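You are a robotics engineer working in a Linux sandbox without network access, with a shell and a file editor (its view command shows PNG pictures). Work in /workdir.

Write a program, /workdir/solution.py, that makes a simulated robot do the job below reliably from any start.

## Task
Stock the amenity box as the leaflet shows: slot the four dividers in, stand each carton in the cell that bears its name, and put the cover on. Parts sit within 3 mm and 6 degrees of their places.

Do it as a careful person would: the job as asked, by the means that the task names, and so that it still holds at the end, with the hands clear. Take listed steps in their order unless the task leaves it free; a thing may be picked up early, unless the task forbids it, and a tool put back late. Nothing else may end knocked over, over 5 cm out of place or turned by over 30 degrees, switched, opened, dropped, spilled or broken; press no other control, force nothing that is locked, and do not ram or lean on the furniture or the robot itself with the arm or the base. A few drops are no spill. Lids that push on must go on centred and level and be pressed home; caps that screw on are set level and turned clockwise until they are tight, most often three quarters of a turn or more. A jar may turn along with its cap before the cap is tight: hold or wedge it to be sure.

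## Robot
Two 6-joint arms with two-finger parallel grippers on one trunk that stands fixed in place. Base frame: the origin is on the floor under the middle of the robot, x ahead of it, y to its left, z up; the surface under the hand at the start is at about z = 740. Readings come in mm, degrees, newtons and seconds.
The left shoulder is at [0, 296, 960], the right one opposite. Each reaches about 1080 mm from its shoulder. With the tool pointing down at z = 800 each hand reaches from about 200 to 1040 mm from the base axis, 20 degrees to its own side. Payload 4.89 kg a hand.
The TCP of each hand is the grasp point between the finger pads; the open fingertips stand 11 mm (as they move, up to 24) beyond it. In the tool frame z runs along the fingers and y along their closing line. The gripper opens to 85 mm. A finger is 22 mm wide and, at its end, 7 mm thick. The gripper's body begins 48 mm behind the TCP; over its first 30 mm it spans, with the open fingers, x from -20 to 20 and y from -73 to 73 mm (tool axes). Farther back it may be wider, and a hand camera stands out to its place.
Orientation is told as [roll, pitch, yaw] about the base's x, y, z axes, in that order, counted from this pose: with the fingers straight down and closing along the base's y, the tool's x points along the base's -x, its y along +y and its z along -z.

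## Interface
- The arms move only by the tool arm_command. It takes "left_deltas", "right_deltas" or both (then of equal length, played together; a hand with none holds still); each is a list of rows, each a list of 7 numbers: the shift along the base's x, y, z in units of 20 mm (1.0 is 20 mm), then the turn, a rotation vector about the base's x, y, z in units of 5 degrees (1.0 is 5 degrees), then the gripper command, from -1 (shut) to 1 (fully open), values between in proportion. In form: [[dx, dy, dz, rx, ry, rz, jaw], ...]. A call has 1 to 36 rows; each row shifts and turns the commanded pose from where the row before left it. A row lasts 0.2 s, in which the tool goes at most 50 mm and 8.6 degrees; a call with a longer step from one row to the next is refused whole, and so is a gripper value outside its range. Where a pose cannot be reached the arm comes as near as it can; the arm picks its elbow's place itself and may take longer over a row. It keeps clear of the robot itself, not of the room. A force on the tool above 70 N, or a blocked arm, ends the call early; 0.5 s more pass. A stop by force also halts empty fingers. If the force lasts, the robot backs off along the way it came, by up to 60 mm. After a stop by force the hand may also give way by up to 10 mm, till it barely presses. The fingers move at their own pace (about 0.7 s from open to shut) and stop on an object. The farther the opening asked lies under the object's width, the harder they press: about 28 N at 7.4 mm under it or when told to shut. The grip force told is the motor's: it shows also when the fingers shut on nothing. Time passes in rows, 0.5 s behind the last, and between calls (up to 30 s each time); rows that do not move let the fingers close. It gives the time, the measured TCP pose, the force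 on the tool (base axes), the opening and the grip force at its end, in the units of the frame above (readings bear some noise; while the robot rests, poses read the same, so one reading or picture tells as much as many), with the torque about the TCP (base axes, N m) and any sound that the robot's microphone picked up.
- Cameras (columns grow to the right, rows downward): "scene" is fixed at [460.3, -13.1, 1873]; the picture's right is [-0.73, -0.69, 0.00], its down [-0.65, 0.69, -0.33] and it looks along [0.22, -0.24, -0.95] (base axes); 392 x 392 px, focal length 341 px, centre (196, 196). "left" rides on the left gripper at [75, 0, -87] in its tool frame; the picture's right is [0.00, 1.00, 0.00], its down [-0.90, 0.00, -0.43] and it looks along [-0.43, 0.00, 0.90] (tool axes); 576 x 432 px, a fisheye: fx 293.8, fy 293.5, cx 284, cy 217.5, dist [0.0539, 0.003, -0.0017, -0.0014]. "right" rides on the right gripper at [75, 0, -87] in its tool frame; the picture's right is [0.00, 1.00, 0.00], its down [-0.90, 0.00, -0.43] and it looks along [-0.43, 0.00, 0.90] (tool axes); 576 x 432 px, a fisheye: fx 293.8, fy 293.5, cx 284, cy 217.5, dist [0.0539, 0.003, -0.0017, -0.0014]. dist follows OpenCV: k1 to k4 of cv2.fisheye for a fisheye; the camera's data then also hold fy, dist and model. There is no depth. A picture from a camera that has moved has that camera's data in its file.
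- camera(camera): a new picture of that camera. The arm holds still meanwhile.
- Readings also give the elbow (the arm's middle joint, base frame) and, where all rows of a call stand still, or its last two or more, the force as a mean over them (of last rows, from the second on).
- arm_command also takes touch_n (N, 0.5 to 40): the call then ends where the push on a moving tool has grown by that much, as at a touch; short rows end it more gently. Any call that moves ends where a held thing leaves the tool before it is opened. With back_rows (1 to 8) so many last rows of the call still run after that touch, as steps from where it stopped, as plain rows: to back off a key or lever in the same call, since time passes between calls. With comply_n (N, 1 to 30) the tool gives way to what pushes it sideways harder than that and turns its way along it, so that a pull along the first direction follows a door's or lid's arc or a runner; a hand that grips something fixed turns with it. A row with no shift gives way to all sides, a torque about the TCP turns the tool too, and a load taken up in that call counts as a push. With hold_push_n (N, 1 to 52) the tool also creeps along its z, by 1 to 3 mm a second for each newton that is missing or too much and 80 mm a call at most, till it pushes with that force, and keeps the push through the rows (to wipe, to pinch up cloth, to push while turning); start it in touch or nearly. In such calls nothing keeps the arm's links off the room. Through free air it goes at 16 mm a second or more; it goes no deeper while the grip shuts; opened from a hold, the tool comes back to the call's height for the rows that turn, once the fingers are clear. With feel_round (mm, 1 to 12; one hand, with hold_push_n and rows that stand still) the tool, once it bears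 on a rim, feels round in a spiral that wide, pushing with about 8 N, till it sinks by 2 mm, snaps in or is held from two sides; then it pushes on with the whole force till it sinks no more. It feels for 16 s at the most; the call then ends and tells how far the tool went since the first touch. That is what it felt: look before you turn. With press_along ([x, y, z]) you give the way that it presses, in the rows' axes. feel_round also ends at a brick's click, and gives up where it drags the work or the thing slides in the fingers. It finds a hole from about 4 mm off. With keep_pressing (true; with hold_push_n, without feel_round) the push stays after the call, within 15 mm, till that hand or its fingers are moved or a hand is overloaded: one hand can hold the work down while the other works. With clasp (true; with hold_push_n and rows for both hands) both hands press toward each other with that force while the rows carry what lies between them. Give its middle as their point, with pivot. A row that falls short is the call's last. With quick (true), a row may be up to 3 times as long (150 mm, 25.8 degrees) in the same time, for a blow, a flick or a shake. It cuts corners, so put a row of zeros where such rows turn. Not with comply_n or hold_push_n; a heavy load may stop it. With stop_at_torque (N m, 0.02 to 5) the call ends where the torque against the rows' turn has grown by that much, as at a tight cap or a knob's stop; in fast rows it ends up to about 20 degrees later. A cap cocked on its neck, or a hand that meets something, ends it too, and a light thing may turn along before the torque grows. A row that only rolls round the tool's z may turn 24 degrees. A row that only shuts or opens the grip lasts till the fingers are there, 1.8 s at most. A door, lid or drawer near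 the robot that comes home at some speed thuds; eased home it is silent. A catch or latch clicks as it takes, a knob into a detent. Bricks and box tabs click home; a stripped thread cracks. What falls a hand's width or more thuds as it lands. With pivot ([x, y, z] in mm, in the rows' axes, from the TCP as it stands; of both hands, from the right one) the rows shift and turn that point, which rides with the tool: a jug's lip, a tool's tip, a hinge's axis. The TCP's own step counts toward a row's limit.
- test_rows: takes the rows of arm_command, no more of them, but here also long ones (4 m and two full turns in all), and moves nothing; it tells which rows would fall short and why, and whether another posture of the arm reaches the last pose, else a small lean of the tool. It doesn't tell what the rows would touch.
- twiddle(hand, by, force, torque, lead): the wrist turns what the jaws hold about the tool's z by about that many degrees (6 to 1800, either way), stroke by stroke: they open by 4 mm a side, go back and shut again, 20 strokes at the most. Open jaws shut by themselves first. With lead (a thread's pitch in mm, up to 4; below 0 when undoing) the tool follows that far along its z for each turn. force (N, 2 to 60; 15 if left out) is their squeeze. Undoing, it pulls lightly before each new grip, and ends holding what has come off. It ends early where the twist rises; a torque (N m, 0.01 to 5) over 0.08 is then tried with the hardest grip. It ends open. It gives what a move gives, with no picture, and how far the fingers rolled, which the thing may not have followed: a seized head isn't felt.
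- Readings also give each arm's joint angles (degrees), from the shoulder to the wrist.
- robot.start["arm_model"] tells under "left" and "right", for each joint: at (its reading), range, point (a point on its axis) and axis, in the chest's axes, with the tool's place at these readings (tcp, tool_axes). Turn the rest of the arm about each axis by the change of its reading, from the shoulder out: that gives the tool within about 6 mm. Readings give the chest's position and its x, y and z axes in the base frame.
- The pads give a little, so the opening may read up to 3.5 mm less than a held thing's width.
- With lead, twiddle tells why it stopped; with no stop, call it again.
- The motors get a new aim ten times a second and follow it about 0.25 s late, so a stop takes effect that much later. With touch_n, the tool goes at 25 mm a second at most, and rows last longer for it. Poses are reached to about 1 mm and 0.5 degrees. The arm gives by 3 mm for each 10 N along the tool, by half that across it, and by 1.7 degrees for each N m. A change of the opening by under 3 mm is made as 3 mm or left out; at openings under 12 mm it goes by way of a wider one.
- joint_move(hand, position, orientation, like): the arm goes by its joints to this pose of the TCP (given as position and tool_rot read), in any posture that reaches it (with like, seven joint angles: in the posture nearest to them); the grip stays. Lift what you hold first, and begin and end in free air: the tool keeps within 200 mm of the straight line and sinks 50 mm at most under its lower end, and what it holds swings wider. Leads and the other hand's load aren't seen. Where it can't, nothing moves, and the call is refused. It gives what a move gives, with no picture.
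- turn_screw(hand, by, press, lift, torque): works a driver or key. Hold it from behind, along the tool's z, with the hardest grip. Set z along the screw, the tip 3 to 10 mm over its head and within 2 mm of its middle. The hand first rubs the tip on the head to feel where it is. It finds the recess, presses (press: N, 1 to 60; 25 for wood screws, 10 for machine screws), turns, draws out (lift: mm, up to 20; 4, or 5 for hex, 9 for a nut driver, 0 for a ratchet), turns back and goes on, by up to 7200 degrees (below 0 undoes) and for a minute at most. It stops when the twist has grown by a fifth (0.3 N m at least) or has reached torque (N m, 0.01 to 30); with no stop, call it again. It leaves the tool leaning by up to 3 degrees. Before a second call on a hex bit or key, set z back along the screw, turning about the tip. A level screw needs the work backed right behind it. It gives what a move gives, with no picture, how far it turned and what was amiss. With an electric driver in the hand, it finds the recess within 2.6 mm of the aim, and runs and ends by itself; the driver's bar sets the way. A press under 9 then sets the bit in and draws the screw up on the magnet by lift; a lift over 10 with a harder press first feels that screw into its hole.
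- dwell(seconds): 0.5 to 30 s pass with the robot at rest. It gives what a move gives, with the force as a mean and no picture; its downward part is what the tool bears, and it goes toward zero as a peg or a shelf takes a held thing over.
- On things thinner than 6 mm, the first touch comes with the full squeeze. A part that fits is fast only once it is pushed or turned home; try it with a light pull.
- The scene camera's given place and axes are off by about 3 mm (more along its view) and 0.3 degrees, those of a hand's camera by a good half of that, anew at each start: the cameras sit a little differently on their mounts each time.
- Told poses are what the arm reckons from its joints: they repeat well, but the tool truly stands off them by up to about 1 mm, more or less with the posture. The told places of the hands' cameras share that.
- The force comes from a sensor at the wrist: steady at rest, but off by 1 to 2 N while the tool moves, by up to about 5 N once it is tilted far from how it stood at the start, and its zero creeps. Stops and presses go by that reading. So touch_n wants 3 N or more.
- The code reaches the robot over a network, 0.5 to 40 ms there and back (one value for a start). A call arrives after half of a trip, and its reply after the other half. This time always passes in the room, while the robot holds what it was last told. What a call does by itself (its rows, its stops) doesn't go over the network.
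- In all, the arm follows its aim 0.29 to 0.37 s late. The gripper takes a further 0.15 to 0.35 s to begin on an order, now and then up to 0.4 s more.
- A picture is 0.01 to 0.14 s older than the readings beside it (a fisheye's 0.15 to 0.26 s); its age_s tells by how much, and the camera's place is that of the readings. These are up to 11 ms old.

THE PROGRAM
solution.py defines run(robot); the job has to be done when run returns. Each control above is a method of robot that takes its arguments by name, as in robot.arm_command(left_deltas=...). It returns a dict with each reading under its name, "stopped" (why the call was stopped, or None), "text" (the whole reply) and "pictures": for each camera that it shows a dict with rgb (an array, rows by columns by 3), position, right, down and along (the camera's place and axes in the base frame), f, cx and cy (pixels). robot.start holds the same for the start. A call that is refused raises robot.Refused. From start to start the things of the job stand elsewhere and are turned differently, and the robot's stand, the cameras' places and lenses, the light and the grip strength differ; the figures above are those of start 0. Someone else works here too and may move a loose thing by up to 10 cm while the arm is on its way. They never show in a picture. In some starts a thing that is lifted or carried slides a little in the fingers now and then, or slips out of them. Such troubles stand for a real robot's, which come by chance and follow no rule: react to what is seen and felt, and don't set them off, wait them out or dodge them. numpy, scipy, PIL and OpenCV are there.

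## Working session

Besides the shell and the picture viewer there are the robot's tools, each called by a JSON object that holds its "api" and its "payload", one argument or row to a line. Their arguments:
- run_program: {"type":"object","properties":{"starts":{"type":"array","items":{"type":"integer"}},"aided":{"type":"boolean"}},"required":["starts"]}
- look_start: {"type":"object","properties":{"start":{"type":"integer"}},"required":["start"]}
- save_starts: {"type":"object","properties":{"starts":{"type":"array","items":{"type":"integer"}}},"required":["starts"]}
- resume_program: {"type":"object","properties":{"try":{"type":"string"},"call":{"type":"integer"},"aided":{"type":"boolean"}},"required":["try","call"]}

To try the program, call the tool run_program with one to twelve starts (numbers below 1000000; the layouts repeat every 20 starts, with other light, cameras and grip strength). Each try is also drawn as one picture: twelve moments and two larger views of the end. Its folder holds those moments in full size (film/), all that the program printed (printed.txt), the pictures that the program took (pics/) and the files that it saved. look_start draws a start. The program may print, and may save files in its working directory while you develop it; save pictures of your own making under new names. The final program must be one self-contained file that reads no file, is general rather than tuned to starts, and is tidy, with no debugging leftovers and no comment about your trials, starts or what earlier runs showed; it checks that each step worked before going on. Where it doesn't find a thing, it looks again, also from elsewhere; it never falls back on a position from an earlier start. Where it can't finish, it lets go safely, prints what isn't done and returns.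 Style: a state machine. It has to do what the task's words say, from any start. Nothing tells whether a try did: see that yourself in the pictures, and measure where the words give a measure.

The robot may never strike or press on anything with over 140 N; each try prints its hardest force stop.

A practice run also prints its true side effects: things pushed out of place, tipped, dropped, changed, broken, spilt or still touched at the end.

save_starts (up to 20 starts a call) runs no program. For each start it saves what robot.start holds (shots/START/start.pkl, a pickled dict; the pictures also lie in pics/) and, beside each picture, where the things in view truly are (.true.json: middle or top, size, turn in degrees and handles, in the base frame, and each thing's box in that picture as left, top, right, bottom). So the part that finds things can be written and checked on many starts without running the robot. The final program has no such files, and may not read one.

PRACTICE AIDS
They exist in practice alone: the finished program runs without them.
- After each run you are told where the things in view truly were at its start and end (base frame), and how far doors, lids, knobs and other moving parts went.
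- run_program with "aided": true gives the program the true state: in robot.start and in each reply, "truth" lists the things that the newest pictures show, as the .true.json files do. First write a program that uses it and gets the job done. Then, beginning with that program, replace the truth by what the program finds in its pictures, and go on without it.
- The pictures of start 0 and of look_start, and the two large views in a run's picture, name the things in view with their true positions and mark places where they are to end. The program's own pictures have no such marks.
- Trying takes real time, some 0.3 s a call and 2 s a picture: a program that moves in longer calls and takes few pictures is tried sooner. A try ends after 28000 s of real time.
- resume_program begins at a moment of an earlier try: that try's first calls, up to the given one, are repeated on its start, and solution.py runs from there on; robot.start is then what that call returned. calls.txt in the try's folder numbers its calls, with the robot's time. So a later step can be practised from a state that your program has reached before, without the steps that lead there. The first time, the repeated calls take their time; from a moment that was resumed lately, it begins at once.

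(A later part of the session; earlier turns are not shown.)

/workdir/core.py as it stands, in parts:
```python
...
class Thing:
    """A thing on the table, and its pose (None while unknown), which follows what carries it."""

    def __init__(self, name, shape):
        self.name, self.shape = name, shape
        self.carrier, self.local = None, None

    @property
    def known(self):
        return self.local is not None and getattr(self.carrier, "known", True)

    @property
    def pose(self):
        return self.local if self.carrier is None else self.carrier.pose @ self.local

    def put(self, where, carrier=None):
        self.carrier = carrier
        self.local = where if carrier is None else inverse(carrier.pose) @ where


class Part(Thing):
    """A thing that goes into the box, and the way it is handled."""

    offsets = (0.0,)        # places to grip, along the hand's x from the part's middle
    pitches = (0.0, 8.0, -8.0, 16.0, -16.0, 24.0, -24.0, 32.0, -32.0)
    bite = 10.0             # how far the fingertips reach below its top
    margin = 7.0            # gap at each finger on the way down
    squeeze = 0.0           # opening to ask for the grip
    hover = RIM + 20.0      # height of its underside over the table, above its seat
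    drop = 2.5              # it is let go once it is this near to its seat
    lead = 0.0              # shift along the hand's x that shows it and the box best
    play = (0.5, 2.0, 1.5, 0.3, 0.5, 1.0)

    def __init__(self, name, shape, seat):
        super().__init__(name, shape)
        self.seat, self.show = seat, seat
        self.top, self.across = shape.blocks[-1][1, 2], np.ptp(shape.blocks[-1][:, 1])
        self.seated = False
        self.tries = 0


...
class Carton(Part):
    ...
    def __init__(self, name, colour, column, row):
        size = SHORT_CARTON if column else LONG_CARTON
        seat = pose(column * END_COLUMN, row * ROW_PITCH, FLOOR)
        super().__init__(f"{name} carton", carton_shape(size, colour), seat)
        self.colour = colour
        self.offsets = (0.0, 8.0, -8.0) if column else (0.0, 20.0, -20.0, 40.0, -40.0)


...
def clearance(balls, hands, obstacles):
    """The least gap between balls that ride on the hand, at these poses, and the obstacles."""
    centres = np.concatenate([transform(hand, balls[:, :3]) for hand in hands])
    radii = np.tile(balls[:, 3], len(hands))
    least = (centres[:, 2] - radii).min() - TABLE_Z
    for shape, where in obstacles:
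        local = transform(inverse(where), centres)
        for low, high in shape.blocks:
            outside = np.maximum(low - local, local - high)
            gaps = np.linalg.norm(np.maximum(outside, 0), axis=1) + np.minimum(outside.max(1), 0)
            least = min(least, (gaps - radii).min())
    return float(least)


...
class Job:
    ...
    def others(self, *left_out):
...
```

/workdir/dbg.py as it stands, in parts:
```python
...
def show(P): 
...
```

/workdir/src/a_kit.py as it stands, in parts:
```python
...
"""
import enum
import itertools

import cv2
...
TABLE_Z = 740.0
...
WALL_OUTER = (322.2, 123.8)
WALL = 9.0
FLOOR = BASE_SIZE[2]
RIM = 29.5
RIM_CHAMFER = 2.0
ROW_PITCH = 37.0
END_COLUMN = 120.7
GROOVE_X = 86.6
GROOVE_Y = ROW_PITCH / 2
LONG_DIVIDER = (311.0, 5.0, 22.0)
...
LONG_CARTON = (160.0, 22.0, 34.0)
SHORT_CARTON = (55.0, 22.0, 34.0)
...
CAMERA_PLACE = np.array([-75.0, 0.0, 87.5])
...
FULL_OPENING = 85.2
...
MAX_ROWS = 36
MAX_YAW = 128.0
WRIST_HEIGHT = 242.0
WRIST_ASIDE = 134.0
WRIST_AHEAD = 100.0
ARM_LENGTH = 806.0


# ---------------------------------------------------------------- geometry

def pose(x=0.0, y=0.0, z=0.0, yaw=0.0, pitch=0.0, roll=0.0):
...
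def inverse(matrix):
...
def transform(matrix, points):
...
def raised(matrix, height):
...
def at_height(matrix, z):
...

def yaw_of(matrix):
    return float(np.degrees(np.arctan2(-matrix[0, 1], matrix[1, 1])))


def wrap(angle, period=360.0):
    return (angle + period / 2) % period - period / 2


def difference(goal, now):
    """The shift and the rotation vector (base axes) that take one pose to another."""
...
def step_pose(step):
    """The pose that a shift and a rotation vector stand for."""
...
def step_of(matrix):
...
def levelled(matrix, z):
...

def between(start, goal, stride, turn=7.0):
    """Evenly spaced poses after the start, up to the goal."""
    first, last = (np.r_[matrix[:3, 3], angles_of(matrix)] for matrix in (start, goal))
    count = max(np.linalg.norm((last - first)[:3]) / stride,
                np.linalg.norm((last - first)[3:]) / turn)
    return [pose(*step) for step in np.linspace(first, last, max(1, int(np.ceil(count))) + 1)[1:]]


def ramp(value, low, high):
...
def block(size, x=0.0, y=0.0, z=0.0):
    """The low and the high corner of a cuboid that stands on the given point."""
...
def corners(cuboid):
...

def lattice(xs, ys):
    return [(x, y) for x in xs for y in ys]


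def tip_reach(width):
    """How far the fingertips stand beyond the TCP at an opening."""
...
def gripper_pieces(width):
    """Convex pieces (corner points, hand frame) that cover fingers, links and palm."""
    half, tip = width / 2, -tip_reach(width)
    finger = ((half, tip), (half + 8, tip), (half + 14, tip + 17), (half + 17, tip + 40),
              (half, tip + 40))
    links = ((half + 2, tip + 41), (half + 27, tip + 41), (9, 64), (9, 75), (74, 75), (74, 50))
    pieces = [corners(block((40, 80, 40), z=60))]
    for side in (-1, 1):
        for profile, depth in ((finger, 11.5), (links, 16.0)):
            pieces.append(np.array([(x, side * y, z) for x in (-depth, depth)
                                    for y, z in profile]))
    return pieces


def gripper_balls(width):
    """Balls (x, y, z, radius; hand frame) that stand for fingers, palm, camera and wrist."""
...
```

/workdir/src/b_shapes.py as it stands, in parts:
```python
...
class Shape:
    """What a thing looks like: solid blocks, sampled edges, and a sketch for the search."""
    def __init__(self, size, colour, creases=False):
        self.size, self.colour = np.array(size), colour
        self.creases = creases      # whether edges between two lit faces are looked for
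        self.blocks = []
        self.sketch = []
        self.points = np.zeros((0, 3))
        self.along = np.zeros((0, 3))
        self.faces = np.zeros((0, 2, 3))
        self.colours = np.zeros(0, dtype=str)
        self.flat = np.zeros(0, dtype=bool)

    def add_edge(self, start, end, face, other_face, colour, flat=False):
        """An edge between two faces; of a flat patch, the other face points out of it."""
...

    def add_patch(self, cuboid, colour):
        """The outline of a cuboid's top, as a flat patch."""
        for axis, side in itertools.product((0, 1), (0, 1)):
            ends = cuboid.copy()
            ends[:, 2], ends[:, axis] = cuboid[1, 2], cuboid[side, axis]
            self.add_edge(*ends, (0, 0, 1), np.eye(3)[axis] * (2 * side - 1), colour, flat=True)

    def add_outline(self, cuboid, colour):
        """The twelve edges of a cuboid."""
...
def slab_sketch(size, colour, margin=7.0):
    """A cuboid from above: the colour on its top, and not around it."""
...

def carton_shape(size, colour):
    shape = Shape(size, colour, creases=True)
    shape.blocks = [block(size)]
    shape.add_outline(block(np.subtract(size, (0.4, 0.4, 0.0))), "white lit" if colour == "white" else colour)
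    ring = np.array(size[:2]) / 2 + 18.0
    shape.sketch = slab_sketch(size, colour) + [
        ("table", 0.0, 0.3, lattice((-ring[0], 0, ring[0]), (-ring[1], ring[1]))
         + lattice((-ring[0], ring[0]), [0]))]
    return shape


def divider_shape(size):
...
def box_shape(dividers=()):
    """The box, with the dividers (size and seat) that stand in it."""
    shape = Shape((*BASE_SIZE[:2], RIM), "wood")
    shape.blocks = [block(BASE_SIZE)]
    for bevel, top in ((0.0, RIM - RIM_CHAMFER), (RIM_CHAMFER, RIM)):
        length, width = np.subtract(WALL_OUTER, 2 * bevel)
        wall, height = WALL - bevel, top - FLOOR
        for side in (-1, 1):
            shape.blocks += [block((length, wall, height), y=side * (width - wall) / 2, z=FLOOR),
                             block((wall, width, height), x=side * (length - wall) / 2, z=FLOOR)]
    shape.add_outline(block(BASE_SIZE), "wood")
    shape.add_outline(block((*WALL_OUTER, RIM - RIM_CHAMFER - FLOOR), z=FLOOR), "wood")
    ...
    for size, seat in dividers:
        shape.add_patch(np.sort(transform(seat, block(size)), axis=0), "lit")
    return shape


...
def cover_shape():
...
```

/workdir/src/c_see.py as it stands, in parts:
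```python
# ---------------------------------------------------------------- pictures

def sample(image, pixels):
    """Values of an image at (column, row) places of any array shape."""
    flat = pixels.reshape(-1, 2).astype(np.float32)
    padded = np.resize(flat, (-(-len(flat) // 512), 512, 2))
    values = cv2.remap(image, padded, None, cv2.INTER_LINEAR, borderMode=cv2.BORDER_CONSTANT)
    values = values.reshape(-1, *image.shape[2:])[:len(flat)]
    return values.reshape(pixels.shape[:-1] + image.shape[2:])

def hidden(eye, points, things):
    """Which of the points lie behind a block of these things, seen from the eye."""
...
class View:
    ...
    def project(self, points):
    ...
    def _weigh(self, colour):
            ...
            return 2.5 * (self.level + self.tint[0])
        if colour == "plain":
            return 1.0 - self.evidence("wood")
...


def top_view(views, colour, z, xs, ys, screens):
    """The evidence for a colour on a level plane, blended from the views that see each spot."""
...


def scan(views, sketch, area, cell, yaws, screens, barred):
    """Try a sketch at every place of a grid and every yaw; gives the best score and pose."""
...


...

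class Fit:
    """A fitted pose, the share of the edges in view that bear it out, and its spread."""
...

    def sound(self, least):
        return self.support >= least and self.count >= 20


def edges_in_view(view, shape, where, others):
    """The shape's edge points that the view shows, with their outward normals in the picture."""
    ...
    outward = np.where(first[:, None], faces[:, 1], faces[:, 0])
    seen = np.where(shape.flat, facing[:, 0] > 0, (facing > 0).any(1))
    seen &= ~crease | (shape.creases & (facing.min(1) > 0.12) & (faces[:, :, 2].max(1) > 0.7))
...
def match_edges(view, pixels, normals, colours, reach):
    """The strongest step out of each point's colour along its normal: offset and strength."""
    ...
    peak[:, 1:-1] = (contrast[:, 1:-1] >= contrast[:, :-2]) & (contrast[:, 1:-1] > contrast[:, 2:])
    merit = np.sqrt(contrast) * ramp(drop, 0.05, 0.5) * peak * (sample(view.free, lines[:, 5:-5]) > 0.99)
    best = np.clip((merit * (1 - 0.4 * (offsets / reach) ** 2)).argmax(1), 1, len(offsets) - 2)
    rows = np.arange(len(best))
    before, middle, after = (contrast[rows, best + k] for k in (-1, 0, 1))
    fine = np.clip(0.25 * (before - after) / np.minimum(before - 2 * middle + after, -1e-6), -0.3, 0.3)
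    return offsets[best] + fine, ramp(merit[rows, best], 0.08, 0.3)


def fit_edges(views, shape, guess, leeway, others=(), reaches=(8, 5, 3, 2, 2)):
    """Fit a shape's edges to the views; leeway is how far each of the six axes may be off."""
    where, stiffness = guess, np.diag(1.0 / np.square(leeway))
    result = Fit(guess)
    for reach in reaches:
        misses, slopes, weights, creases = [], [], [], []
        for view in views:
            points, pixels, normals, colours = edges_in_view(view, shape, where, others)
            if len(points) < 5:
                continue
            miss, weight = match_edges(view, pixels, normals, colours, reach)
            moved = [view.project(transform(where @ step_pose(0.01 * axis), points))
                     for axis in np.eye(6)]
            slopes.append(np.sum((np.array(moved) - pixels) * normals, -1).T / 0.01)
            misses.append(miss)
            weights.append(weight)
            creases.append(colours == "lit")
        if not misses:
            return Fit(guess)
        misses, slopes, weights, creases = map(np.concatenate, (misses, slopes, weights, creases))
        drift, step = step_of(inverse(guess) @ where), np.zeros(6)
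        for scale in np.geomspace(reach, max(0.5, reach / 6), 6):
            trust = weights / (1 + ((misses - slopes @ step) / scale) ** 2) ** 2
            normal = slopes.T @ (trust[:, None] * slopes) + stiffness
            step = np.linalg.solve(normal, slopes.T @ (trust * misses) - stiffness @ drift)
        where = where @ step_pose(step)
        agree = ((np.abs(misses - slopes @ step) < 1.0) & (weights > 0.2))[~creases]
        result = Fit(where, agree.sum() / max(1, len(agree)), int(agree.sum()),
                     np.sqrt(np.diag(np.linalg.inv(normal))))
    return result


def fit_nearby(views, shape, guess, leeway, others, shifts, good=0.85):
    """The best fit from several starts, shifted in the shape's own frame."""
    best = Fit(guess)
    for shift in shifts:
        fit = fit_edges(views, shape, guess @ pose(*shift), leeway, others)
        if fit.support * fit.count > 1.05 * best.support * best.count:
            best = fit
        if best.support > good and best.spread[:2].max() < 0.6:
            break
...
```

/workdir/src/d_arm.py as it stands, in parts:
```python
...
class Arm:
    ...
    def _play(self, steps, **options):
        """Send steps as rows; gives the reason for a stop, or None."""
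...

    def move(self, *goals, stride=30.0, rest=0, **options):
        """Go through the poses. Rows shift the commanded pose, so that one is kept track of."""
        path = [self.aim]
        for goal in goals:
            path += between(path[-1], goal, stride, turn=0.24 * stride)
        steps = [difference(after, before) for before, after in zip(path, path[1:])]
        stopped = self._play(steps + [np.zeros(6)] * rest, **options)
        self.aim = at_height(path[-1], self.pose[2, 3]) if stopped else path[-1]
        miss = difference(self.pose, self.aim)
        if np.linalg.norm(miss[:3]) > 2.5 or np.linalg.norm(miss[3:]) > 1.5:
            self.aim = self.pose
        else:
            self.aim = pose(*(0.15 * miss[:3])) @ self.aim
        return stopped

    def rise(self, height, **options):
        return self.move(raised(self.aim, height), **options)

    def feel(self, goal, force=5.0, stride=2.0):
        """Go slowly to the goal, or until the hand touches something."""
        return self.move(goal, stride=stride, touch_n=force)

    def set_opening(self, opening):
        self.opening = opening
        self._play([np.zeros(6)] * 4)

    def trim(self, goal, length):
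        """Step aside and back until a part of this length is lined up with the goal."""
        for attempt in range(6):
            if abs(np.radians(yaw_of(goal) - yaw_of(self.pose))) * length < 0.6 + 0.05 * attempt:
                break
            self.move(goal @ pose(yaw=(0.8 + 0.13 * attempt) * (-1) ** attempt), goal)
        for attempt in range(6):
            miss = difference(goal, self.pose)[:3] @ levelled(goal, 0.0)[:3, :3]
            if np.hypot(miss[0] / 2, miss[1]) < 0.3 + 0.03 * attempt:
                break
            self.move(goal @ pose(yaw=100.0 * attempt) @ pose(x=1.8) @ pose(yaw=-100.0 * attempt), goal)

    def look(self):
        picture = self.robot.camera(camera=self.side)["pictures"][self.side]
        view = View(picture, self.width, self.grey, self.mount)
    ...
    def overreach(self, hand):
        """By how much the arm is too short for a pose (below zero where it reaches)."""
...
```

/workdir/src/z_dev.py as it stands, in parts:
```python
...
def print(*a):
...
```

View /workdir/v/m.png

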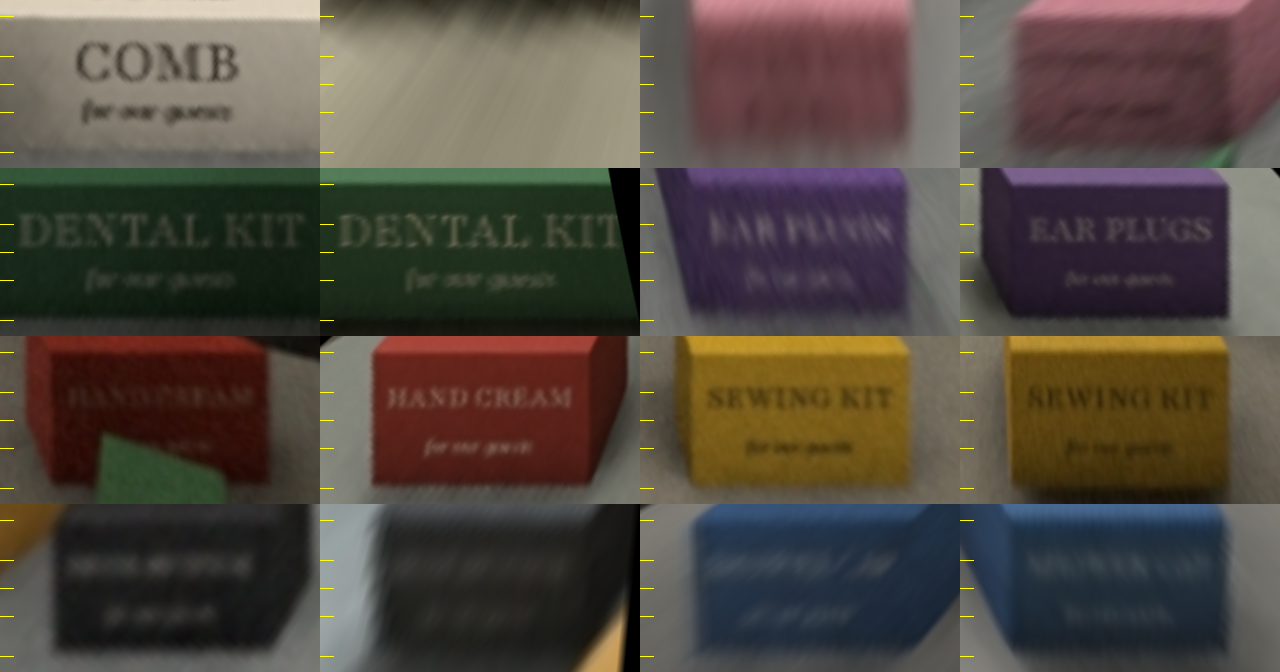

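```bash
cd /workdir
python - <<'E'
import glob,re,numpy as np,collections
D=collections.defaultdict(list)
for d in glob.glob('runs/016*')+glob.glob('runs/017*'):
    L=open(d+'/log.txt').read().split('\n')
    for i,l in enumerate(L):
        if l.startswith('== on_check'):
            m=re.search(r'\] (\d+) (\w+).* sup ([\d.]+) n(\d+) .* d (\[.*\]) sx ([\d.]+)',L[i-1])
            D[m[1]+m[2]].append((float(m[3]),int(m[4]),*eval(m[5]),float(m[6])))
for k,v in D.items():
    a=np.array(v);print(k,len(a),'sup',np.sort(a[:,0])[[0,1,2,len(a)//2]],'n',a[:,1].min(),'dmax',np.abs(a[:,2:8]).max(0),'dmean',a[:,2:4].mean(0).round(1),'sx',a[:,8].max())
E
grep -h -A3 "on_approach.*GRASP" runs/017_start10/log.txt | head -0; grep -h "STOP" runs/017_start1[0379]/log.txt | grep -v "STOP$" | cut -c90-260 | head -3; grep -rh "as much as was asked" runs/00[2-9]*/printed.txt runs/01[01]*/printed.txt | head -2 | cut -c1-400
```

```text
311wood 25 sup [0.87 0.87 0.87 0.95] n 159.0 dmax [0.  0.6 0.3 0.  0.  0.1] dmean [ 0.  -0.1] sx 3.0
113wood 26 sup [0.99 0.99 0.99 1.  ] n 89.0 dmax [0.  0.8 0.2 0.  0.  0.7] dmean [ 0.  -0.1] sx 3.0
55black 12 sup [0.77 0.78 0.81 0.86] n 53.0 dmax [1.6 1.1 0.5 0.  0.  0.4] dmean [0.5 0.2] sx 0.47
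55pink 11 sup [0.6  0.65 0.68 0.74] n 41.0 dmax [3.2 1.5 0.8 0.  0.  0.7] dmean [-0.5  0.2] sx 0.33
55blue 10 sup [0.83 0.84 0.86 0.92] n 57.0 dmax [1.3 0.9 0.9 0.  0.  0.4] dmean [-0.   0.4] sx 0.38
160white 10 sup [0.94 1.   1.   1.  ] n 134.0 dmax [1.6 0.9 1.1 0.  0.  0.6] dmean [0.1 0.4] sx 0.19
160green 20 sup [0.92 0.94 0.94 1.  ] n 131.0 dmax [1.5 1.2 1.2 0.  0.  0.8] dmean [-0.2  0.1] sx 0.22
55red 10 sup [0.6  0.64 0.64 0.68] n 41.0 dmax [1.5 1.  0.7 0.  0.  1. ] dmean [0.5 0.2] sx 0.33
55purple 10 sup [0.74 0.8  0.81 0.93] n 56.0 dmax [1.4 0.9 0.7 0.  0.  0.8] dmean [0.2 0.1] sx 0.34
55yellow 10 sup [0.78 0.8  0.92 0.94] n 56.0 dmax [1.8 1.5 0.9 0.  0.  0.6] dmean [0.5 0.4] sx 0.32
137wood 10 sup [0.91 0.91 0.92 0.93] n 250.0 dmax [1.1 0.8 2.3 0.2 0.1 0.3] dmean [-0.2  0. ] sx 0.1
touch [0, 0, -1.5, 0, 0, 0] 24 [540.3, 149.8, 763.8] [-0.1, 0.0, 0.0] [-0.4, 0.1, 0.7] 0.0 70.0 stopped in row 13 (left hand): the force on the tool changed by as much as was asked; the commanded pose now lies on the row's line, as far along as the tool got [15.3, 29.9, 0.0, 115.5, 145.4, 89.9, 15.3] 2.78
touch [0, 0, -1.5, 0, 0, 0] 24 [540.3, 150.0, 764.0] [-0.1, 0.0, 0.0] [-0.2, 0.4, 0.9] 6.0 77.2 stopped in row 13 (left hand): the force on the tool changed by as much as was asked; the commanded pose now lies on the row's line, as far along as the tool got [15.2, 29.8, 0.0, 115.5, 145.4, 89.9, 15.2] 2.07
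```

```bash
cd /workdir && python - <<'E'
import glob,re,numpy as np,collections
D=collections.defaultdict(list)
for d in glob.glob('runs/016*')+glob.glob('runs/017*'):
    L=open(d+'/log.txt').read().split('\n');cur={}
    for i,l in enumerate(L):
        m=re.search(r'v\[(\d+)\] (\d+) (\w+).* sup ([\d.]+) n(\d+) .* d (\[.*\]) sx ([\d.]+)',l)
        if m:
            r=(float(m[4]),int(m[5]),float(m[7]));k=(m[1],m[2]+m[3])
            if k not in cur or r[0]*r[1]>1.05*cur[k][0]*cur[k][1]: cur[k]=r
        if l.startswith('=='):
            if re.search('approach.*GRASP|carry.*(SLOT|INSERT)',l):
                for k,r in cur.items(): D[k[1]].append(r)
            cur={}
for k,v in D.items():
    a=np.array(v);print(k,len(a),'sup',np.sort(a[:,0])[[0,1,2,len(a)//2]],'n',a[:,1].min(),'sx',np.sort(a[:,2])[-3:])
E
```

```text
90wood 104 sup [0.7  0.74 0.8  0.92] n 55.0 sx [0.48 0.48 0.48]
335wood 157 sup [0.71 0.73 0.76 0.94] n 140.0 sx [0.46 0.47 1.7 ]
55black 24 sup [0.64 0.65 0.7  0.82] n 54.0 sx [0.33 0.36 0.38]
55pink 22 sup [0.96 0.96 0.98 0.99] n 81.0 sx [0.26 0.26 0.3 ]
55blue 20 sup [0.96 0.98 0.99 1.  ] n 81.0 sx [0.27 0.29 0.3 ]
160white 20 sup [0.98 0.99 1.   1.  ] n 139.0 sx [0.19 0.19 0.19]
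160green 42 sup [0.89 0.89 0.94 0.99] n 126.0 sx [0.23 0.25 0.26]
55red 20 sup [0.94 0.98 0.99 1.  ] n 79.0 sx [0.26 0.27 0.29]
55purple 20 sup [0.89 0.93 0.96 0.98] n 75.0 sx [0.27 0.27 0.29]
55yellow 20 sup [0.98 0.98 0.98 0.99] n 82.0 sx [0.26 0.26 0.3 ]
137wood 20 sup [0.79 0.79 0.83 0.92] n 230.0 sx [0.09 0.09 0.09]
```

```bash
cd /workdir && cp -r src src_v1 && python - <<'E'
p='src/a_kit.py';s=open(p).read()
s=s.replace('''def yaw_of(matrix):
    return float(np.degrees(np.arctan2(-matrix[0, 1], matrix[1, 1])))
''','''def yaw_of(matrix):
    return float(np.degrees(np.arctan2(matrix[1, 0], matrix[0, 0])))


def tilt_of(matrix):
    return float(np.degrees(np.arccos(np.clip(matrix[2, 2], -1.0, 1.0))))
''')
s=s.replace('''def between(start, goal, stride, turn=7.0):''','''def slid(matrix, x, y=0.0):
    """A pose shifted level, along and across its own heading."""
    return pose(*(levelled(matrix, 0.0)[:3, :2] @ (x, y))) @ matrix


def backed(hand, distance):
    """A hand's pose drawn back: as steeply upward as the plane of its pads allows."""
    way = np.array([0.0, 0.0, 1.0]) - hand[2, 1] * hand[:3, 1]
    return pose(*(distance * way / np.linalg.norm(way))) @ hand


def distance_of(one, other):
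    return float(np.linalg.norm(one[:3, 3] - other[:3, 3]))


def between(start, goal, stride, turn):''')
s=s.replace('''def lattice(xs, ys):''','''def bounds_of(points):
    return np.array([points.min(0), points.max(0)])


def lattice(xs, ys):''')
s=s.replace("import enum\nimport itertools\n","import collections\nimport enum\nimport itertools\n")
open(p,'w').write(s)

p='src/b_shapes.py';s=open(p).read()
s=s.replace('''        self.sketch = []
        self.points''','''        self.sketch = []
        self.marks = []             # (x, z) on its side faces where print or a notch shows
        self.points''')
s=s.replace('''    def add_patch(self, cuboid, colour):
        """The outline of a cuboid's top, as a flat patch."""
        for axis, side in itertools.product((0, 1), (0, 1)):
            ends = cuboid.copy()
            ends[:, 2], ends[:, axis] = cuboid[1, 2], cuboid[side, axis]
            self.add_edge(*ends, (0, 0, 1), np.eye(3)[axis] * (2 * side - 1), colour, flat=True)
''','''    def add_patch(self, cuboid, colour, facing=2, high=1):
        """The outline of one face of a cuboid (its top, unless told), as a flat patch."""
        for axis, side in itertools.product({0, 1, 2} - {facing}, (0, 1)):
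            ends = cuboid.copy()
            ends[:, facing], ends[:, axis] = cuboid[high, facing], cuboid[side, axis]
            self.add_edge(*ends, np.eye(3)[facing] * (2 * high - 1),
                          np.eye(3)[axis] * (2 * side - 1), colour, flat=True)
''')
s=s.replace('''def carton_shape(size, colour):
    shape = Shape(size, colour, creases=True)
    shape.blocks = [block(size)]
    shape.add_outline(block(np.subtract(size, (0.4, 0.4, 0.0))), "white lit" if colour == "white" else colour)
''','''def fallen_sketch(size, colour):
    """A cuboid that may lie on something of its own colour: its edges count too."""
    length, width = size[0] / 2, size[1] / 2
    xs = np.linspace(-length + 4, length - 4, max(3, int(length / 12) + 2))
    sketch = slab_sketch(size, colour) + [
        ("edge", size[2], 0.7, lattice(xs, (-width, width))),
        ("edge", size[2], 0.2, lattice((-length, length), (-width / 2, width / 2)))]
    if colour == "wood" and width > 8.0:
        sketch.append(("edge", size[2], -0.3, lattice(xs, [0.0])))
    return sketch


def carton_shape(size, colour):
    shape = Shape(size, colour, creases=True)
    shape.blocks = [block(size)]
    cues = {"white": "white lit", "black": "black dark"}.get(colour, colour)
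    shape.add_outline(block(np.subtract(size, (0.4, 0.4, 0.0))), cues)
    shape.marks = lattice(np.arange(-22.0, 23.0), np.arange(19.0, 27.0))
''')
s=s.replace('''    for side in (-1, 1):
        shape.add_edge((-x, side * y, z), (x, side * y, z), (0, 0, 1), (0, side, 0), "wood lit", True)
        for height, face in ((0.0, (0, 0, -1)), (z, (0, 0, 1))):
            shape.add_edge((side * x, -y, height), (side * x, y, height), face, (side, 0, 0), "wood lit")
    shape.sketch = [("wood", size[2] - 4, 1.0, lattice(np.linspace(-0.47, 0.47, 12) * size[0], [0]))]
    return shape
''','''    cues = "wood lit"
    for side in (-1, 1):
        shape.add_edge((-x, side * y, z), (x, side * y, z), (0, 0, 1), (0, side, 0), cues, True)
        shape.add_patch(block(size), cues, facing=1, high=side > 0)
        for level, face in ((0.0, (0, 0, -1)), (z, (0, 0, 1))):
            shape.add_edge((side * x, -y, level), (side * x, y, level), face, (side, 0, 0), cues)
    notch, low = (GROOVE_X, 13.0) if size == LONG_DIVIDER else (GROOVE_Y, 2.0)
    xs = notch + np.arange(-6.0, 7.0)
    shape.marks = lattice(np.r_[-xs, xs], low + np.arange(8.0))
    return shape


def gripper_shape(width):
    """A whole hand, with its camera and wrist, as something to keep clear of."""
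    shape = Shape((40.0, 146.0, 100.0), "black")
    shape.blocks = [bounds_of(piece) for piece in gripper_pieces(width)]
    shape.blocks += [block((90, 90, 200), z=100), block((60, 60, 60), *CAMERA_PLACE - (0, 0, 20))]
    return shape
''')
s=s.replace("shape.add_patch(block(size), cues, facing=1, high=side > 0)","shape.add_patch(block(size), cues, facing=1, high=max(side, 0))")
s=s.replace('shape.add_patch(np.sort(transform(seat, block(size)), axis=0), "lit")','shape.add_patch(bounds_of(transform(seat, block(size))), "lit")')
open(p,'w').write(s)

p='src/c_see.py';s=open(p).read()
s=s.replace('''        if colour == "plain":''','''        if colour == "dark":
            return -2.5 * self.level
        if colour == "edge":
            logs = np.log(self.image + 4.0)
            slopes = [cv2.Sobel(logs, -1, *order, scale=0.125) for order in ((1, 0), (0, 1))]
            steep = np.sqrt(np.sum(np.square(slopes), axis=(0, 3)))
            return cv2.dilate(ramp(steep, 0.03, 0.1), np.ones((3, 3)))
        if colour == "plain":''')
old=s[s.index("def top_view("):s.index("def scan(")]
new='''def unscreened(view, screens, edges_only):
    """1 where a picture is not taken up by known things, or by their edges."""
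    free = view.free.copy()
    for shape, where in screens:
        if edges_only:
            wire = Shape(shape.size, shape.colour)
            for cuboid in shape.blocks:
                wire.add_outline(cuboid, shape.colour)
            points = transform(where, np.r_[wire.points, shape.points])
            for pixel in view.project(points[~hidden(view.eye, points, screens)]):
                cv2.circle(free, (round(pixel[0]), round(pixel[1])), 4, 0.0, -1)
        else:
            points = np.concatenate([corners(cuboid) for cuboid in shape.blocks])
            outline = np.round(view.project(transform(where, points))).astype(np.int32)
            cv2.fillConvexPoly(free, cv2.convexHull(outline), 0.0)
    return free


class Plan:
    """The table seen from above, blended from several views, without the things that are known."""

    def __init__(self, views, screens=()):
        self.views, self.screens = views, screens
        self._free = {}

    def evidence(self, colour, z, xs, ys):
        """The evidence for a colour at the points of a grid on a level plane."""
        edges = colour == "edge"
        if edges not in self._free:
            self._free[edges] = [unscreened(view, self.screens, edges) for view in self.views]
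        grid = np.stack([*np.meshgrid(xs, ys, indexing="ij"), np.full((len(xs), len(ys)), z)], -1)
        total, weights = np.zeros(grid.shape[:2]), np.full(grid.shape[:2], 1e-9)
        for view, free in zip(self.views, self._free[edges]):
            pixels = view.project(grid)
            weight = sample(free, pixels) * (300.0 / np.linalg.norm(grid - view.eye, axis=-1)) ** 4
            unprinted = cv2.morphologyEx(view.evidence(colour), cv2.MORPH_CLOSE, np.ones((5, 5)))
            total += weight * sample(unprinted, pixels)
            weights += weight
        return (total / weights).astype(np.float32)

'''
old2=s[s.index("def scan("):s.index("class Fit:")]
new2='''    def scan(self, sketch, area, cell, yaws, barred):
        """Try a sketch at every place of a grid and every yaw; gives the best score and pose."""
        pad = int(max(np.hypot(*point) for *_, points in sketch for point in points) / cell) + 2
        xs, ys = (low + cell * np.arange(-pad, int((high - low) / cell) + 1 + pad)
                  for low, high in area)
        maps = {key: self.evidence(*key, xs, ys) for key in {part[:2] for part in sketch}}
        xs, ys = xs[pad:-pad], ys[pad:-pad]
        penalty = np.zeros((len(xs), len(ys)), np.float32)
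        for spot, radius in barred:
            penalty[np.hypot(xs[:, None] - spot[0], ys[None, :] - spot[1]) < radius] = -2.0
        best = (-np.inf, None)
        for yaw in yaws:
            turn, score = pose(yaw=yaw)[:2, :2], penalty.copy()
            for colour, z, weight, points in sketch:
                part = np.zeros_like(score)
                for i, j in np.round(np.array(points) @ turn.T / cell).astype(int) + pad:
                    part += maps[colour, z][i:i + len(xs), j:j + len(ys)]
                score += part * (weight / len(points))
            i, j = np.unravel_index(score.argmax(), score.shape)
            if score[i, j] > best[0]:
                best = (float(score[i, j]), pose(xs[i], ys[j], TABLE_Z, yaw))
        return best

    def seek(self, sketch, area, yaws, barred=(), lift=0.0):
        """The score (about 1 at best) and the pose of a sketch's best match within an area."""
        sketch = [(colour, TABLE_Z + lift + z, *rest) for colour, z, *rest in sketch]
        _, rough = self.scan(sketch, area, 4.0, yaws, barred)
        yaws = yaw_of(rough) + np.arange(-6.0, 6.1, 1.0)
        score, found = self.scan(sketch, around(rough, 8.0), 1.0, yaws, barred)
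        return score, raised(found, lift)


def around(where, radius):
    return [(middle - radius, middle + radius) for middle in where[:2, 3]]


'''
s=s.replace(old,new).replace(old2,new2)
s=s.replace('''    def sound(self, least):
        return self.support >= least and self.count >= 20
''','''    def sound(self, least, spread=np.inf):
        return self.support >= least and self.count >= 20 and self.spread[:2].max() <= spread
''')
s=s.replace("seen = np.where(shape.flat, facing[:, 0] > 0, (facing > 0).any(1))","seen = np.where(shape.flat, (facing[:, 0] > 0.1) & (faces[:, 0, 2] > 0.5), (facing > 0).any(1))")
s=s.replace('''    merit = np.sqrt(contrast) * ramp(drop, 0.05, 0.5) * peak * (sample(view.free, lines[:, 5:-5]) > 0.99)
''','''    peak &= sample(view.free, lines[:, 5:-5]) > 0.99
    merit = np.sqrt(contrast) * ramp(drop, 0.05, 0.5) * peak
''')
s=s.replace('''    fine = np.clip(0.25 * (before - after) / np.minimum(before - 2 * middle + after, -1e-6), -0.3, 0.3)
    return offsets[best] + fine, ramp''','''    fine = 0.25 * (before - after) / np.minimum(before - 2 * middle + after, -1e-6)
    return offsets[best] + np.clip(fine, -0.3, 0.3), ramp''')
old=s[s.index("def fit_edges("):]
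new='''def fit_edges(views, shape, guess, leeway, others=(), reaches=(8, 5, 3, 2, 2)):
    """Fit a shape's edges to the views; leeway is how far each of six level axes may be off."""
    frame = start = levelled(guess, guess[2, 3])
    attitude, stiffness = inverse(start) @ guess, np.diag(1.0 / np.square(leeway))
    result = Fit(guess)
    for reach in reaches:
        misses, slopes, weights, creases = [], [], [], []
        for view in views:
            points, pixels, normals, colours = edges_in_view(view, shape, frame @ attitude, others)
            if len(points) < 5:
                continue
            miss, weight = match_edges(view, pixels, normals, colours, reach)
            moved = [view.project(transform(frame @ nudge @ attitude, points)) for nudge in NUDGES]
            slopes.append(np.sum((np.array(moved) - pixels) * normals, -1).T / NUDGE)
            misses.append(miss)
            weights.append(weight)
            creases.append(colours == "lit")
        if not misses:
            return Fit(guess)
        misses, slopes, weights, creases = map(np.concatenate, (misses, slopes, weights, creases))
        drift, step = step_of(inverse(start) @ frame), np.zeros(6)
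        for scale in np.geomspace(reach, max(0.5, reach / 6), 6):
            trust = weights / (1 + ((misses - slopes @ step) / scale) ** 2) ** 2
            normal = slopes.T @ (trust[:, None] * slopes) + stiffness
            step = np.linalg.solve(normal, slopes.T @ (trust * misses) - stiffness @ drift)
        frame = frame @ step_pose(step)
        agree = ((np.abs(misses - slopes @ step) < 1.0) & (weights > 0.2))[~creases]
        result = Fit(frame @ attitude, agree.sum() / max(1, len(agree)), int(agree.sum()),
                     np.sqrt(np.diag(np.linalg.inv(normal))))
    return result


def fit_nearby(views, shape, guess, leeway, others, shifts):
    """The best fit from several starts, shifted along and across the shape."""
    best = Fit(guess)
    for shift in shifts:
        fit = fit_edges(views, shape, slid(guess, *shift), leeway, others)
        if fit.support * fit.count > 1.05 * best.support * best.count:
            best = fit
        if best.sound(0.85, spread=0.6):
            break
    return best


def fallen_guesses(views, shape, area, others):
    """Rough poses of a thing that stands, lies or leans, on the table or on top of others."""
    plan = Plan(views, [(other, at) for other, at in others if other.colour == shape.colour])
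    length, width, height = shape.size
    postures = [(shape.size, 0.0)] + [((length, height, width), 90.0)] * bool(shape.marks)
    yaws = np.arange(0.0, 180.0, min(5.0, 600.0 / shape.size.max()))
    for (size, roll), lift in itertools.product(postures, LIFTS):
        barred = []
        for _ in range(2):
            _, where = plan.seek(fallen_sketch(size, shape.colour), area, yaws, barred, lift)
            barred.append((where[:2, 3], 20.0))
            for lean, pitch in LEANS:
                pitch *= min(1.0, 60.0 / length)
                yield (where @ pose(z=size[2] / 2, pitch=pitch, roll=roll + lean)
                       @ pose(z=-height / 2))


def right_way_up(views, shape, where):
    """Of a pose and the same turned over, the one that the marks on the thing's side bear out."""
    over = where @ pose(z=shape.size[2], roll=180.0)
    if tilt_of(where) < 35.0 or tilt_of(over) < 35.0:
        return min(where, over, key=tilt_of)

    def shades(view, candidate):
        face = np.sign(candidate[2, 1]) * shape.size[1] / 2
        pixels = view.project(transform(candidate, [(x, face, z) for x, z in shape.marks]))
        return np.log(sample(view.image, pixels) + 4.0), sample(view.free, pixels).min()

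    lead = 0.0
    for view in views:
        (one, free), (other, free_too) = shades(view, where), shades(view, over)
        lead += free * free_too * (one.std(0).sum() - other.std(0).sum())
    return where if lead > 0 else over
'''
s=s.replace(old,new)
s=s.replace('''# ---------------------------------------------------------------- pictures

''','''# ---------------------------------------------------------------- pictures

NUDGE = 0.01
NUDGES = [step_pose(NUDGE * axis) for axis in np.eye(6)]
LIFTS = (0.0, 13.0, 28.0, 41.0)
LEANS = ((0.0, 0.0), (30.0, 0.0), (-30.0, 0.0), (0.0, 30.0), (0.0, -30.0))


''')
open(p,'w').write(s)

p='src/d_arm.py';s=open(p).read()
old=s[s.index("    def move("):s.index("    def look(")]
new='''    def move(self, *goals, stride=30.0, rest=0, **options):
        """Go through the poses. Rows shift the commanded pose, so that one is kept track of."""
        path = [self.aim]
        for goal in goals:
            path += between(path[-1], goal, stride, turn=0.21 * stride)
        steps = [difference(after, before) for before, after in zip(path, path[1:])]
        stopped = self._play(steps + [np.zeros(6)] * rest, **options)
        self.aim = path[-1]
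        if stopped:
            line = steps[-1][:3] / (np.linalg.norm(steps[-1][:3]) + 1e-9)
            self.aim = pose(*(line * (line @ difference(self.pose, self.aim)[:3]))) @ self.aim
        miss = difference(self.pose, self.aim)
        if np.linalg.norm(miss[:3]) > 2.5 or np.linalg.norm(miss[3:]) > 1.5:
            self.aim = self.pose
        else:
            self.aim = pose(*(0.15 * miss[:3])) @ self.aim
        return stopped

    def rise(self, height, **options):
        return self.move(raised(self.aim, height), **options)

    def back_off(self, distance, **options):
        return self.move(backed(self.aim, distance), stride=8.0, **options)

    def feel(self, goal, force=5.0, stride=2.0):
        """Go slowly to the goal, or until the hand touches something."""
        return self.move(goal, stride=stride, touch_n=force)

    def set_opening(self, opening):
        self.opening = opening
        self._play([np.zeros(6)] * 4)

    def trim(self, goal, slack):
        """Step aside and back until the hand is at the goal, within a slack in x, y and yaw."""
        for attempt in range(6):
            if abs(yaw_of(goal) - yaw_of(self.pose)) < slack[2] * (1.0 + 0.1 * attempt):
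                break
            self.move(goal @ pose(yaw=(0.8 + 0.13 * attempt) * (-1) ** attempt), goal)
        for attempt in range(6):
            miss = difference(self.pose, goal)[:3]
            shares = (miss @ levelled(goal, 0.0)[:3, :2]) / slack[:2]
            if np.linalg.norm(shares) < 1.0 + 0.1 * attempt:
                break
            self.aim = pose(*(0.2 * miss)) @ self.aim
            self.move(slid(goal, 1.8 * np.cos(1.75 * attempt), 1.8 * np.sin(1.75 * attempt)), goal)

'''
s=s.replace(old,new)
open(p,'w').write(s)
E
cat > src/e_plan.py <<'E'
# ---------------------------------------------------------------- things and plans

class Thing:
    """A thing on the table, and its pose (None while unknown), which follows what carries it."""

    def __init__(self, name, shape):
        self.name, self.shape = name, shape
        self.carrier, self.local = None, None

    @property
    def known(self):
        return self.local is not None and getattr(self.carrier, "known", True)

    @property
    def pose(self):
        return self.local if self.carrier is None else self.carrier.pose @ self.local

    def put(self, where, carrier=None):
        self.carrier = carrier
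        self.local = where if carrier is None else inverse(carrier.pose) @ where


class Part(Thing):
    """A thing that goes into the box, and the way it is handled."""

    offsets = (0.0,)        # places to grip from its top, along the hand's x from its middle
    side_offsets = ()       # places to grip it where it lies on its side
    pitches = (0.0, 8.0, -8.0, 16.0, -16.0, 24.0, -24.0, 32.0, -32.0)
    leans = (0.0,)          # rolls of the hand against it, for more reach
    bites = (10.0, 6.0)     # how far the fingertips reach below its top
    margins = (7.0, 3.5)    # gap at each finger on the way down
    pinch = FULL_OPENING    # how far under its width the fingers are sent
    hover = RIM + 20.0      # height of its underside over the table while it is carried
    drop = 2.5              # it is let go once it is this near to its seat
    lead = 0.0              # shift along the hand's x that shows it and the box best
    play = None             # how far it may be off in the hand, along and about x, y, z
    slack = None            # how closely the hand is lined up over the seat: x, y, yaw

    def __init__(self, name, shape, seat):
        super().__init__(name, shape)
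        self.seat, self.show = seat, seat
        self.home = None
        self.seated = False
        self.tries = 0


class Divider(Part):
    hover = RIM + 30.0
    play = (6.0, 0.7, 1.0, 0.1, 0.2, 0.5)

    def __init__(self, name, size, seat):
        super().__init__(name, divider_shape(size), seat)
        self.show = seat.copy()
        self.slack = (0.6, 0.3, 34.0 / size[0])
        middles = np.subtract(WALL_OUTER, WALL + RIM_CHAMFER) / 2
        if size == LONG_DIVIDER:
            self.offsets, self.side_offsets = (-70.0,), (0.0, 25.0, -25.0, 115.0, -115.0)
            self.lead, self.tilt = -22.0, 3.5
            self.show[1, 3] = 0.0
            self.walls = [pose(0.0, side * middles[1], RIM) for side in (-1, 1)]
        else:
            self.side_offsets = (-42.0, 42.0)
            self.lead, self.tilt = -33.0, 6.0
            self.show[0, 3] *= 0.65
            self.walls = [pose(side * middles[0], 0.0, RIM, 90.0) for side in (-1, 1)]


class Carton(Part):
    leans = (0.0, 6.0, -6.0, 12.0, -12.0, 18.0, -18.0)
    pinch = 4.0
    drop = 6.0
    play = (6.0, 1.0, 2.0, 0.3, 3.0, 1.0)
    slack = (0.6, 0.6, 1.0)

    def __init__(self, name, colour, column, row):
        size = SHORT_CARTON if column else LONG_CARTON
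        seat = pose(column * END_COLUMN, row * ROW_PITCH, FLOOR)
        super().__init__(f"{name} carton", carton_shape(size, colour), seat)
        step = 8.0 if column else 20.0
        self.offsets = (0.0, step, -step, 2 * step, -2 * step)
        self.side_offsets = (-19.0, 19.0) if column else (-25.0, 25.0, -45.0, 45.0)


class Cover(Part):
    pitches = (0.0,)
    bites = (16.0,)
    margins = (10.0,)
    hover = RIM + 24.0
    lead = 35.0
    play = (4.0, 0.5, 3.0, 0.2, 2.0, 3.0)
    slack = (0.6, 0.3, 0.1)

    def __init__(self):
        super().__init__("cover", cover_shape(), pose(z=FLOOR, yaw=90.0))


Way = collections.namedtuple("Way", "arm offset pitch lean bite margin flip turn")


class Grasp:
    """A way to take a part, by its top (face 0) or by one of its sides (face -90 or 90)."""

    def __init__(self, part, face, way):
        self.part, self.face, self.way = part, face, way
        held = part.shape.blocks[-1]
        _, self.width, thickness = np.ptp(held, axis=0)[[0, 2, 1] if face else [0, 1, 2]]
        self.opening = self.width + 2 * way.margin
        self.squeeze = max(0.0, self.width - part.pinch)
        self.thin = thickness < way.bite
        depth = min(way.bite, thickness - 1.0) - 7.0 * abs(np.sin(np.radians(way.pitch)))
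        self.tips = (pose(*held.mean(0), roll=face) @ pose(yaw=way.flip)
                     @ pose(way.offset, 0.0, thickness / 2 - depth, pitch=way.pitch))
        self.hand = self.tips @ pose(z=tip_reach(self.width))

    def taking(self):
        """The hand's pose for gripping the part where it is now."""
        return (self.part.pose @ self.tips @ pose(roll=self.way.lean)
                @ pose(z=tip_reach(self.width)))


def solids(things):
    return [(thing.shape, thing.pose) for thing in things]


def part_balls(shape, held):
    """Points (as balls, hand frame) along the level edges of a held part, which may sag."""
    low, high = shape.blocks[0]
    xs, ys = (np.linspace(low[k], high[k], int((high[k] - low[k]) / 15) + 2) for k in (0, 1))
    outline = lattice(xs, ys[[0, -1]]) + lattice(xs[[0, -1]], ys)
    points = transform(held, [(x, y, z) for x, y in outline for z in (low[2], high[2])])
    points[:, 2] -= 0.1 * np.abs(points[:, 0])
    return np.c_[points, np.zeros(len(points))]


def clearance(balls, hands, obstacles):
    """The least gap between balls that ride on the hand, at these poses, and the obstacles."""
    centres = np.concatenate([transform(hand, balls[:, :3]) for hand in hands])
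    radii = np.tile(balls[:, 3], len(hands))
    least = (centres[:, 2] - radii).min() - TABLE_Z
    for shape, where in obstacles:
        local = transform(inverse(where), centres)
        for low, high in shape.blocks:
            outside = np.maximum(low - local, local - high)
            gaps = np.linalg.norm(np.maximum(outside, 0), axis=1) + np.minimum(outside.max(1), 0)
            least = min(least, (gaps - radii).min())
    return float(least)


def ways_to_take(arms, part, faces):
    """All ways to take a part, with their effort, the easiest first."""
    ways = []
    for face in faces:
        offsets = part.side_offsets if face else part.offsets
        for way in itertools.starmap(Way, itertools.product(
                arms, offsets, part.pitches, part.leans, part.bites, part.margins,
                (0.0, 180.0), (0.0,) if face else (0.0, 180.0))):
            effort = (0.3 * abs(face) + 12.0 * arms.index(way.arm) + abs(way.pitch)
                      + 1.5 * abs(way.lean) + 0.25 * (abs(way.offset) - abs(offsets[0]))
                      + 2.0 * (part.bites[0] - way.bite + part.margins[0] - way.margin))
            ways.append((effort, face, way))
    return sorted(ways, key=lambda entry: entry[0])


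def plan_grasp(arms, part, seat, obstacles, faces=(0.0, 90.0, -90.0)):
    """The best grasp that is clear and in reach both where the part is and at its seat."""
    faces = [face for face in faces if tilt_of(part.pose @ pose(roll=face)) < MAX_TILT]
    best, least = None, np.inf
    for cost, face, way in ways_to_take(arms, part, faces):
        if cost >= least:
            break
        grasp = Grasp(part, face, way)
        taking = grasp.taking()
        hands = [taking] if face else [taking, seat @ pose(yaw=way.turn) @ grasp.hand]
        yaws = np.array([yaw_of(hand) for hand in hands])
        cost += 0.03 * np.abs(yaws).sum() + 0.01 * np.ptp(yaws) + 0.2 * tilt_of(taking)
        if (cost >= least or np.abs(yaws).max() > MAX_YAW or tilt_of(taking) > MAX_TILT
                or max(way.arm.overreach(raised(hand, 45.0)) for hand in hands) > 0):
            continue
        gap = clearance(gripper_balls(grasp.opening), [taking, backed(taking, 40.0)], obstacles)
        cost += 5.0 * max(0.0, (0.5 if grasp.thin else 4.0) - gap)
        if gap > -3.0 and cost < least:
            best, least = grasp, cost
    return best


def plan_route(start, goal, balls, obstacles):
    """Poses that lead to the goal: straight if that is clear, else over or round the obstacles."""
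    ends = [clearance(balls, [end], obstacles) for end in (start, goal)]
    best, widest = None, -np.inf
    for rise, detour in ROUTES:
        route = [goal]
        if rise is not None:
            z = max(start[2, 3], goal[2, 3]) + rise
            route = [at_height(start, z), at_height(goal, z), goal]
            if detour:
                legs = between(route[0], route[1], 5.0, 2.0)
                route.insert(1, pose(x=-detour) @ legs[len(legs) // 2])
        level = [start, goal] if rise is None else route[:-1]
        path = [step for leg in zip(level, level[1:]) for step in between(*leg, 12.0, 4.0)]
        gap = clearance(balls, [level[0], *path], obstacles)
        if gap >= (min(12.0, *ends) - 0.5 if rise is None else 10.0):
            return route
        if gap > widest:
            best, widest = route, gap
    return best


E
python - <<'E'
p='/workdir/src/a_kit.py';s=open(p).read()
s=s.replace("MAX_YAW = 128.0\n","MAX_YAW = 128.0\nMAX_TILT = 54.0\n")
s=s.replace("ARM_LENGTH = 806.0\n","ARM_LENGTH = 806.0\n\n# ways round an obstacle: how far to rise above both ends, and how far to swing toward the robot\nROUTES = ((None, 0), (0, 0), (25, 0), (50, 0), (0, 80), (25, 80), (50, 160), (100, 160))\n")
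open(p,'w').write(s)
E
```

```text
(no output)
```

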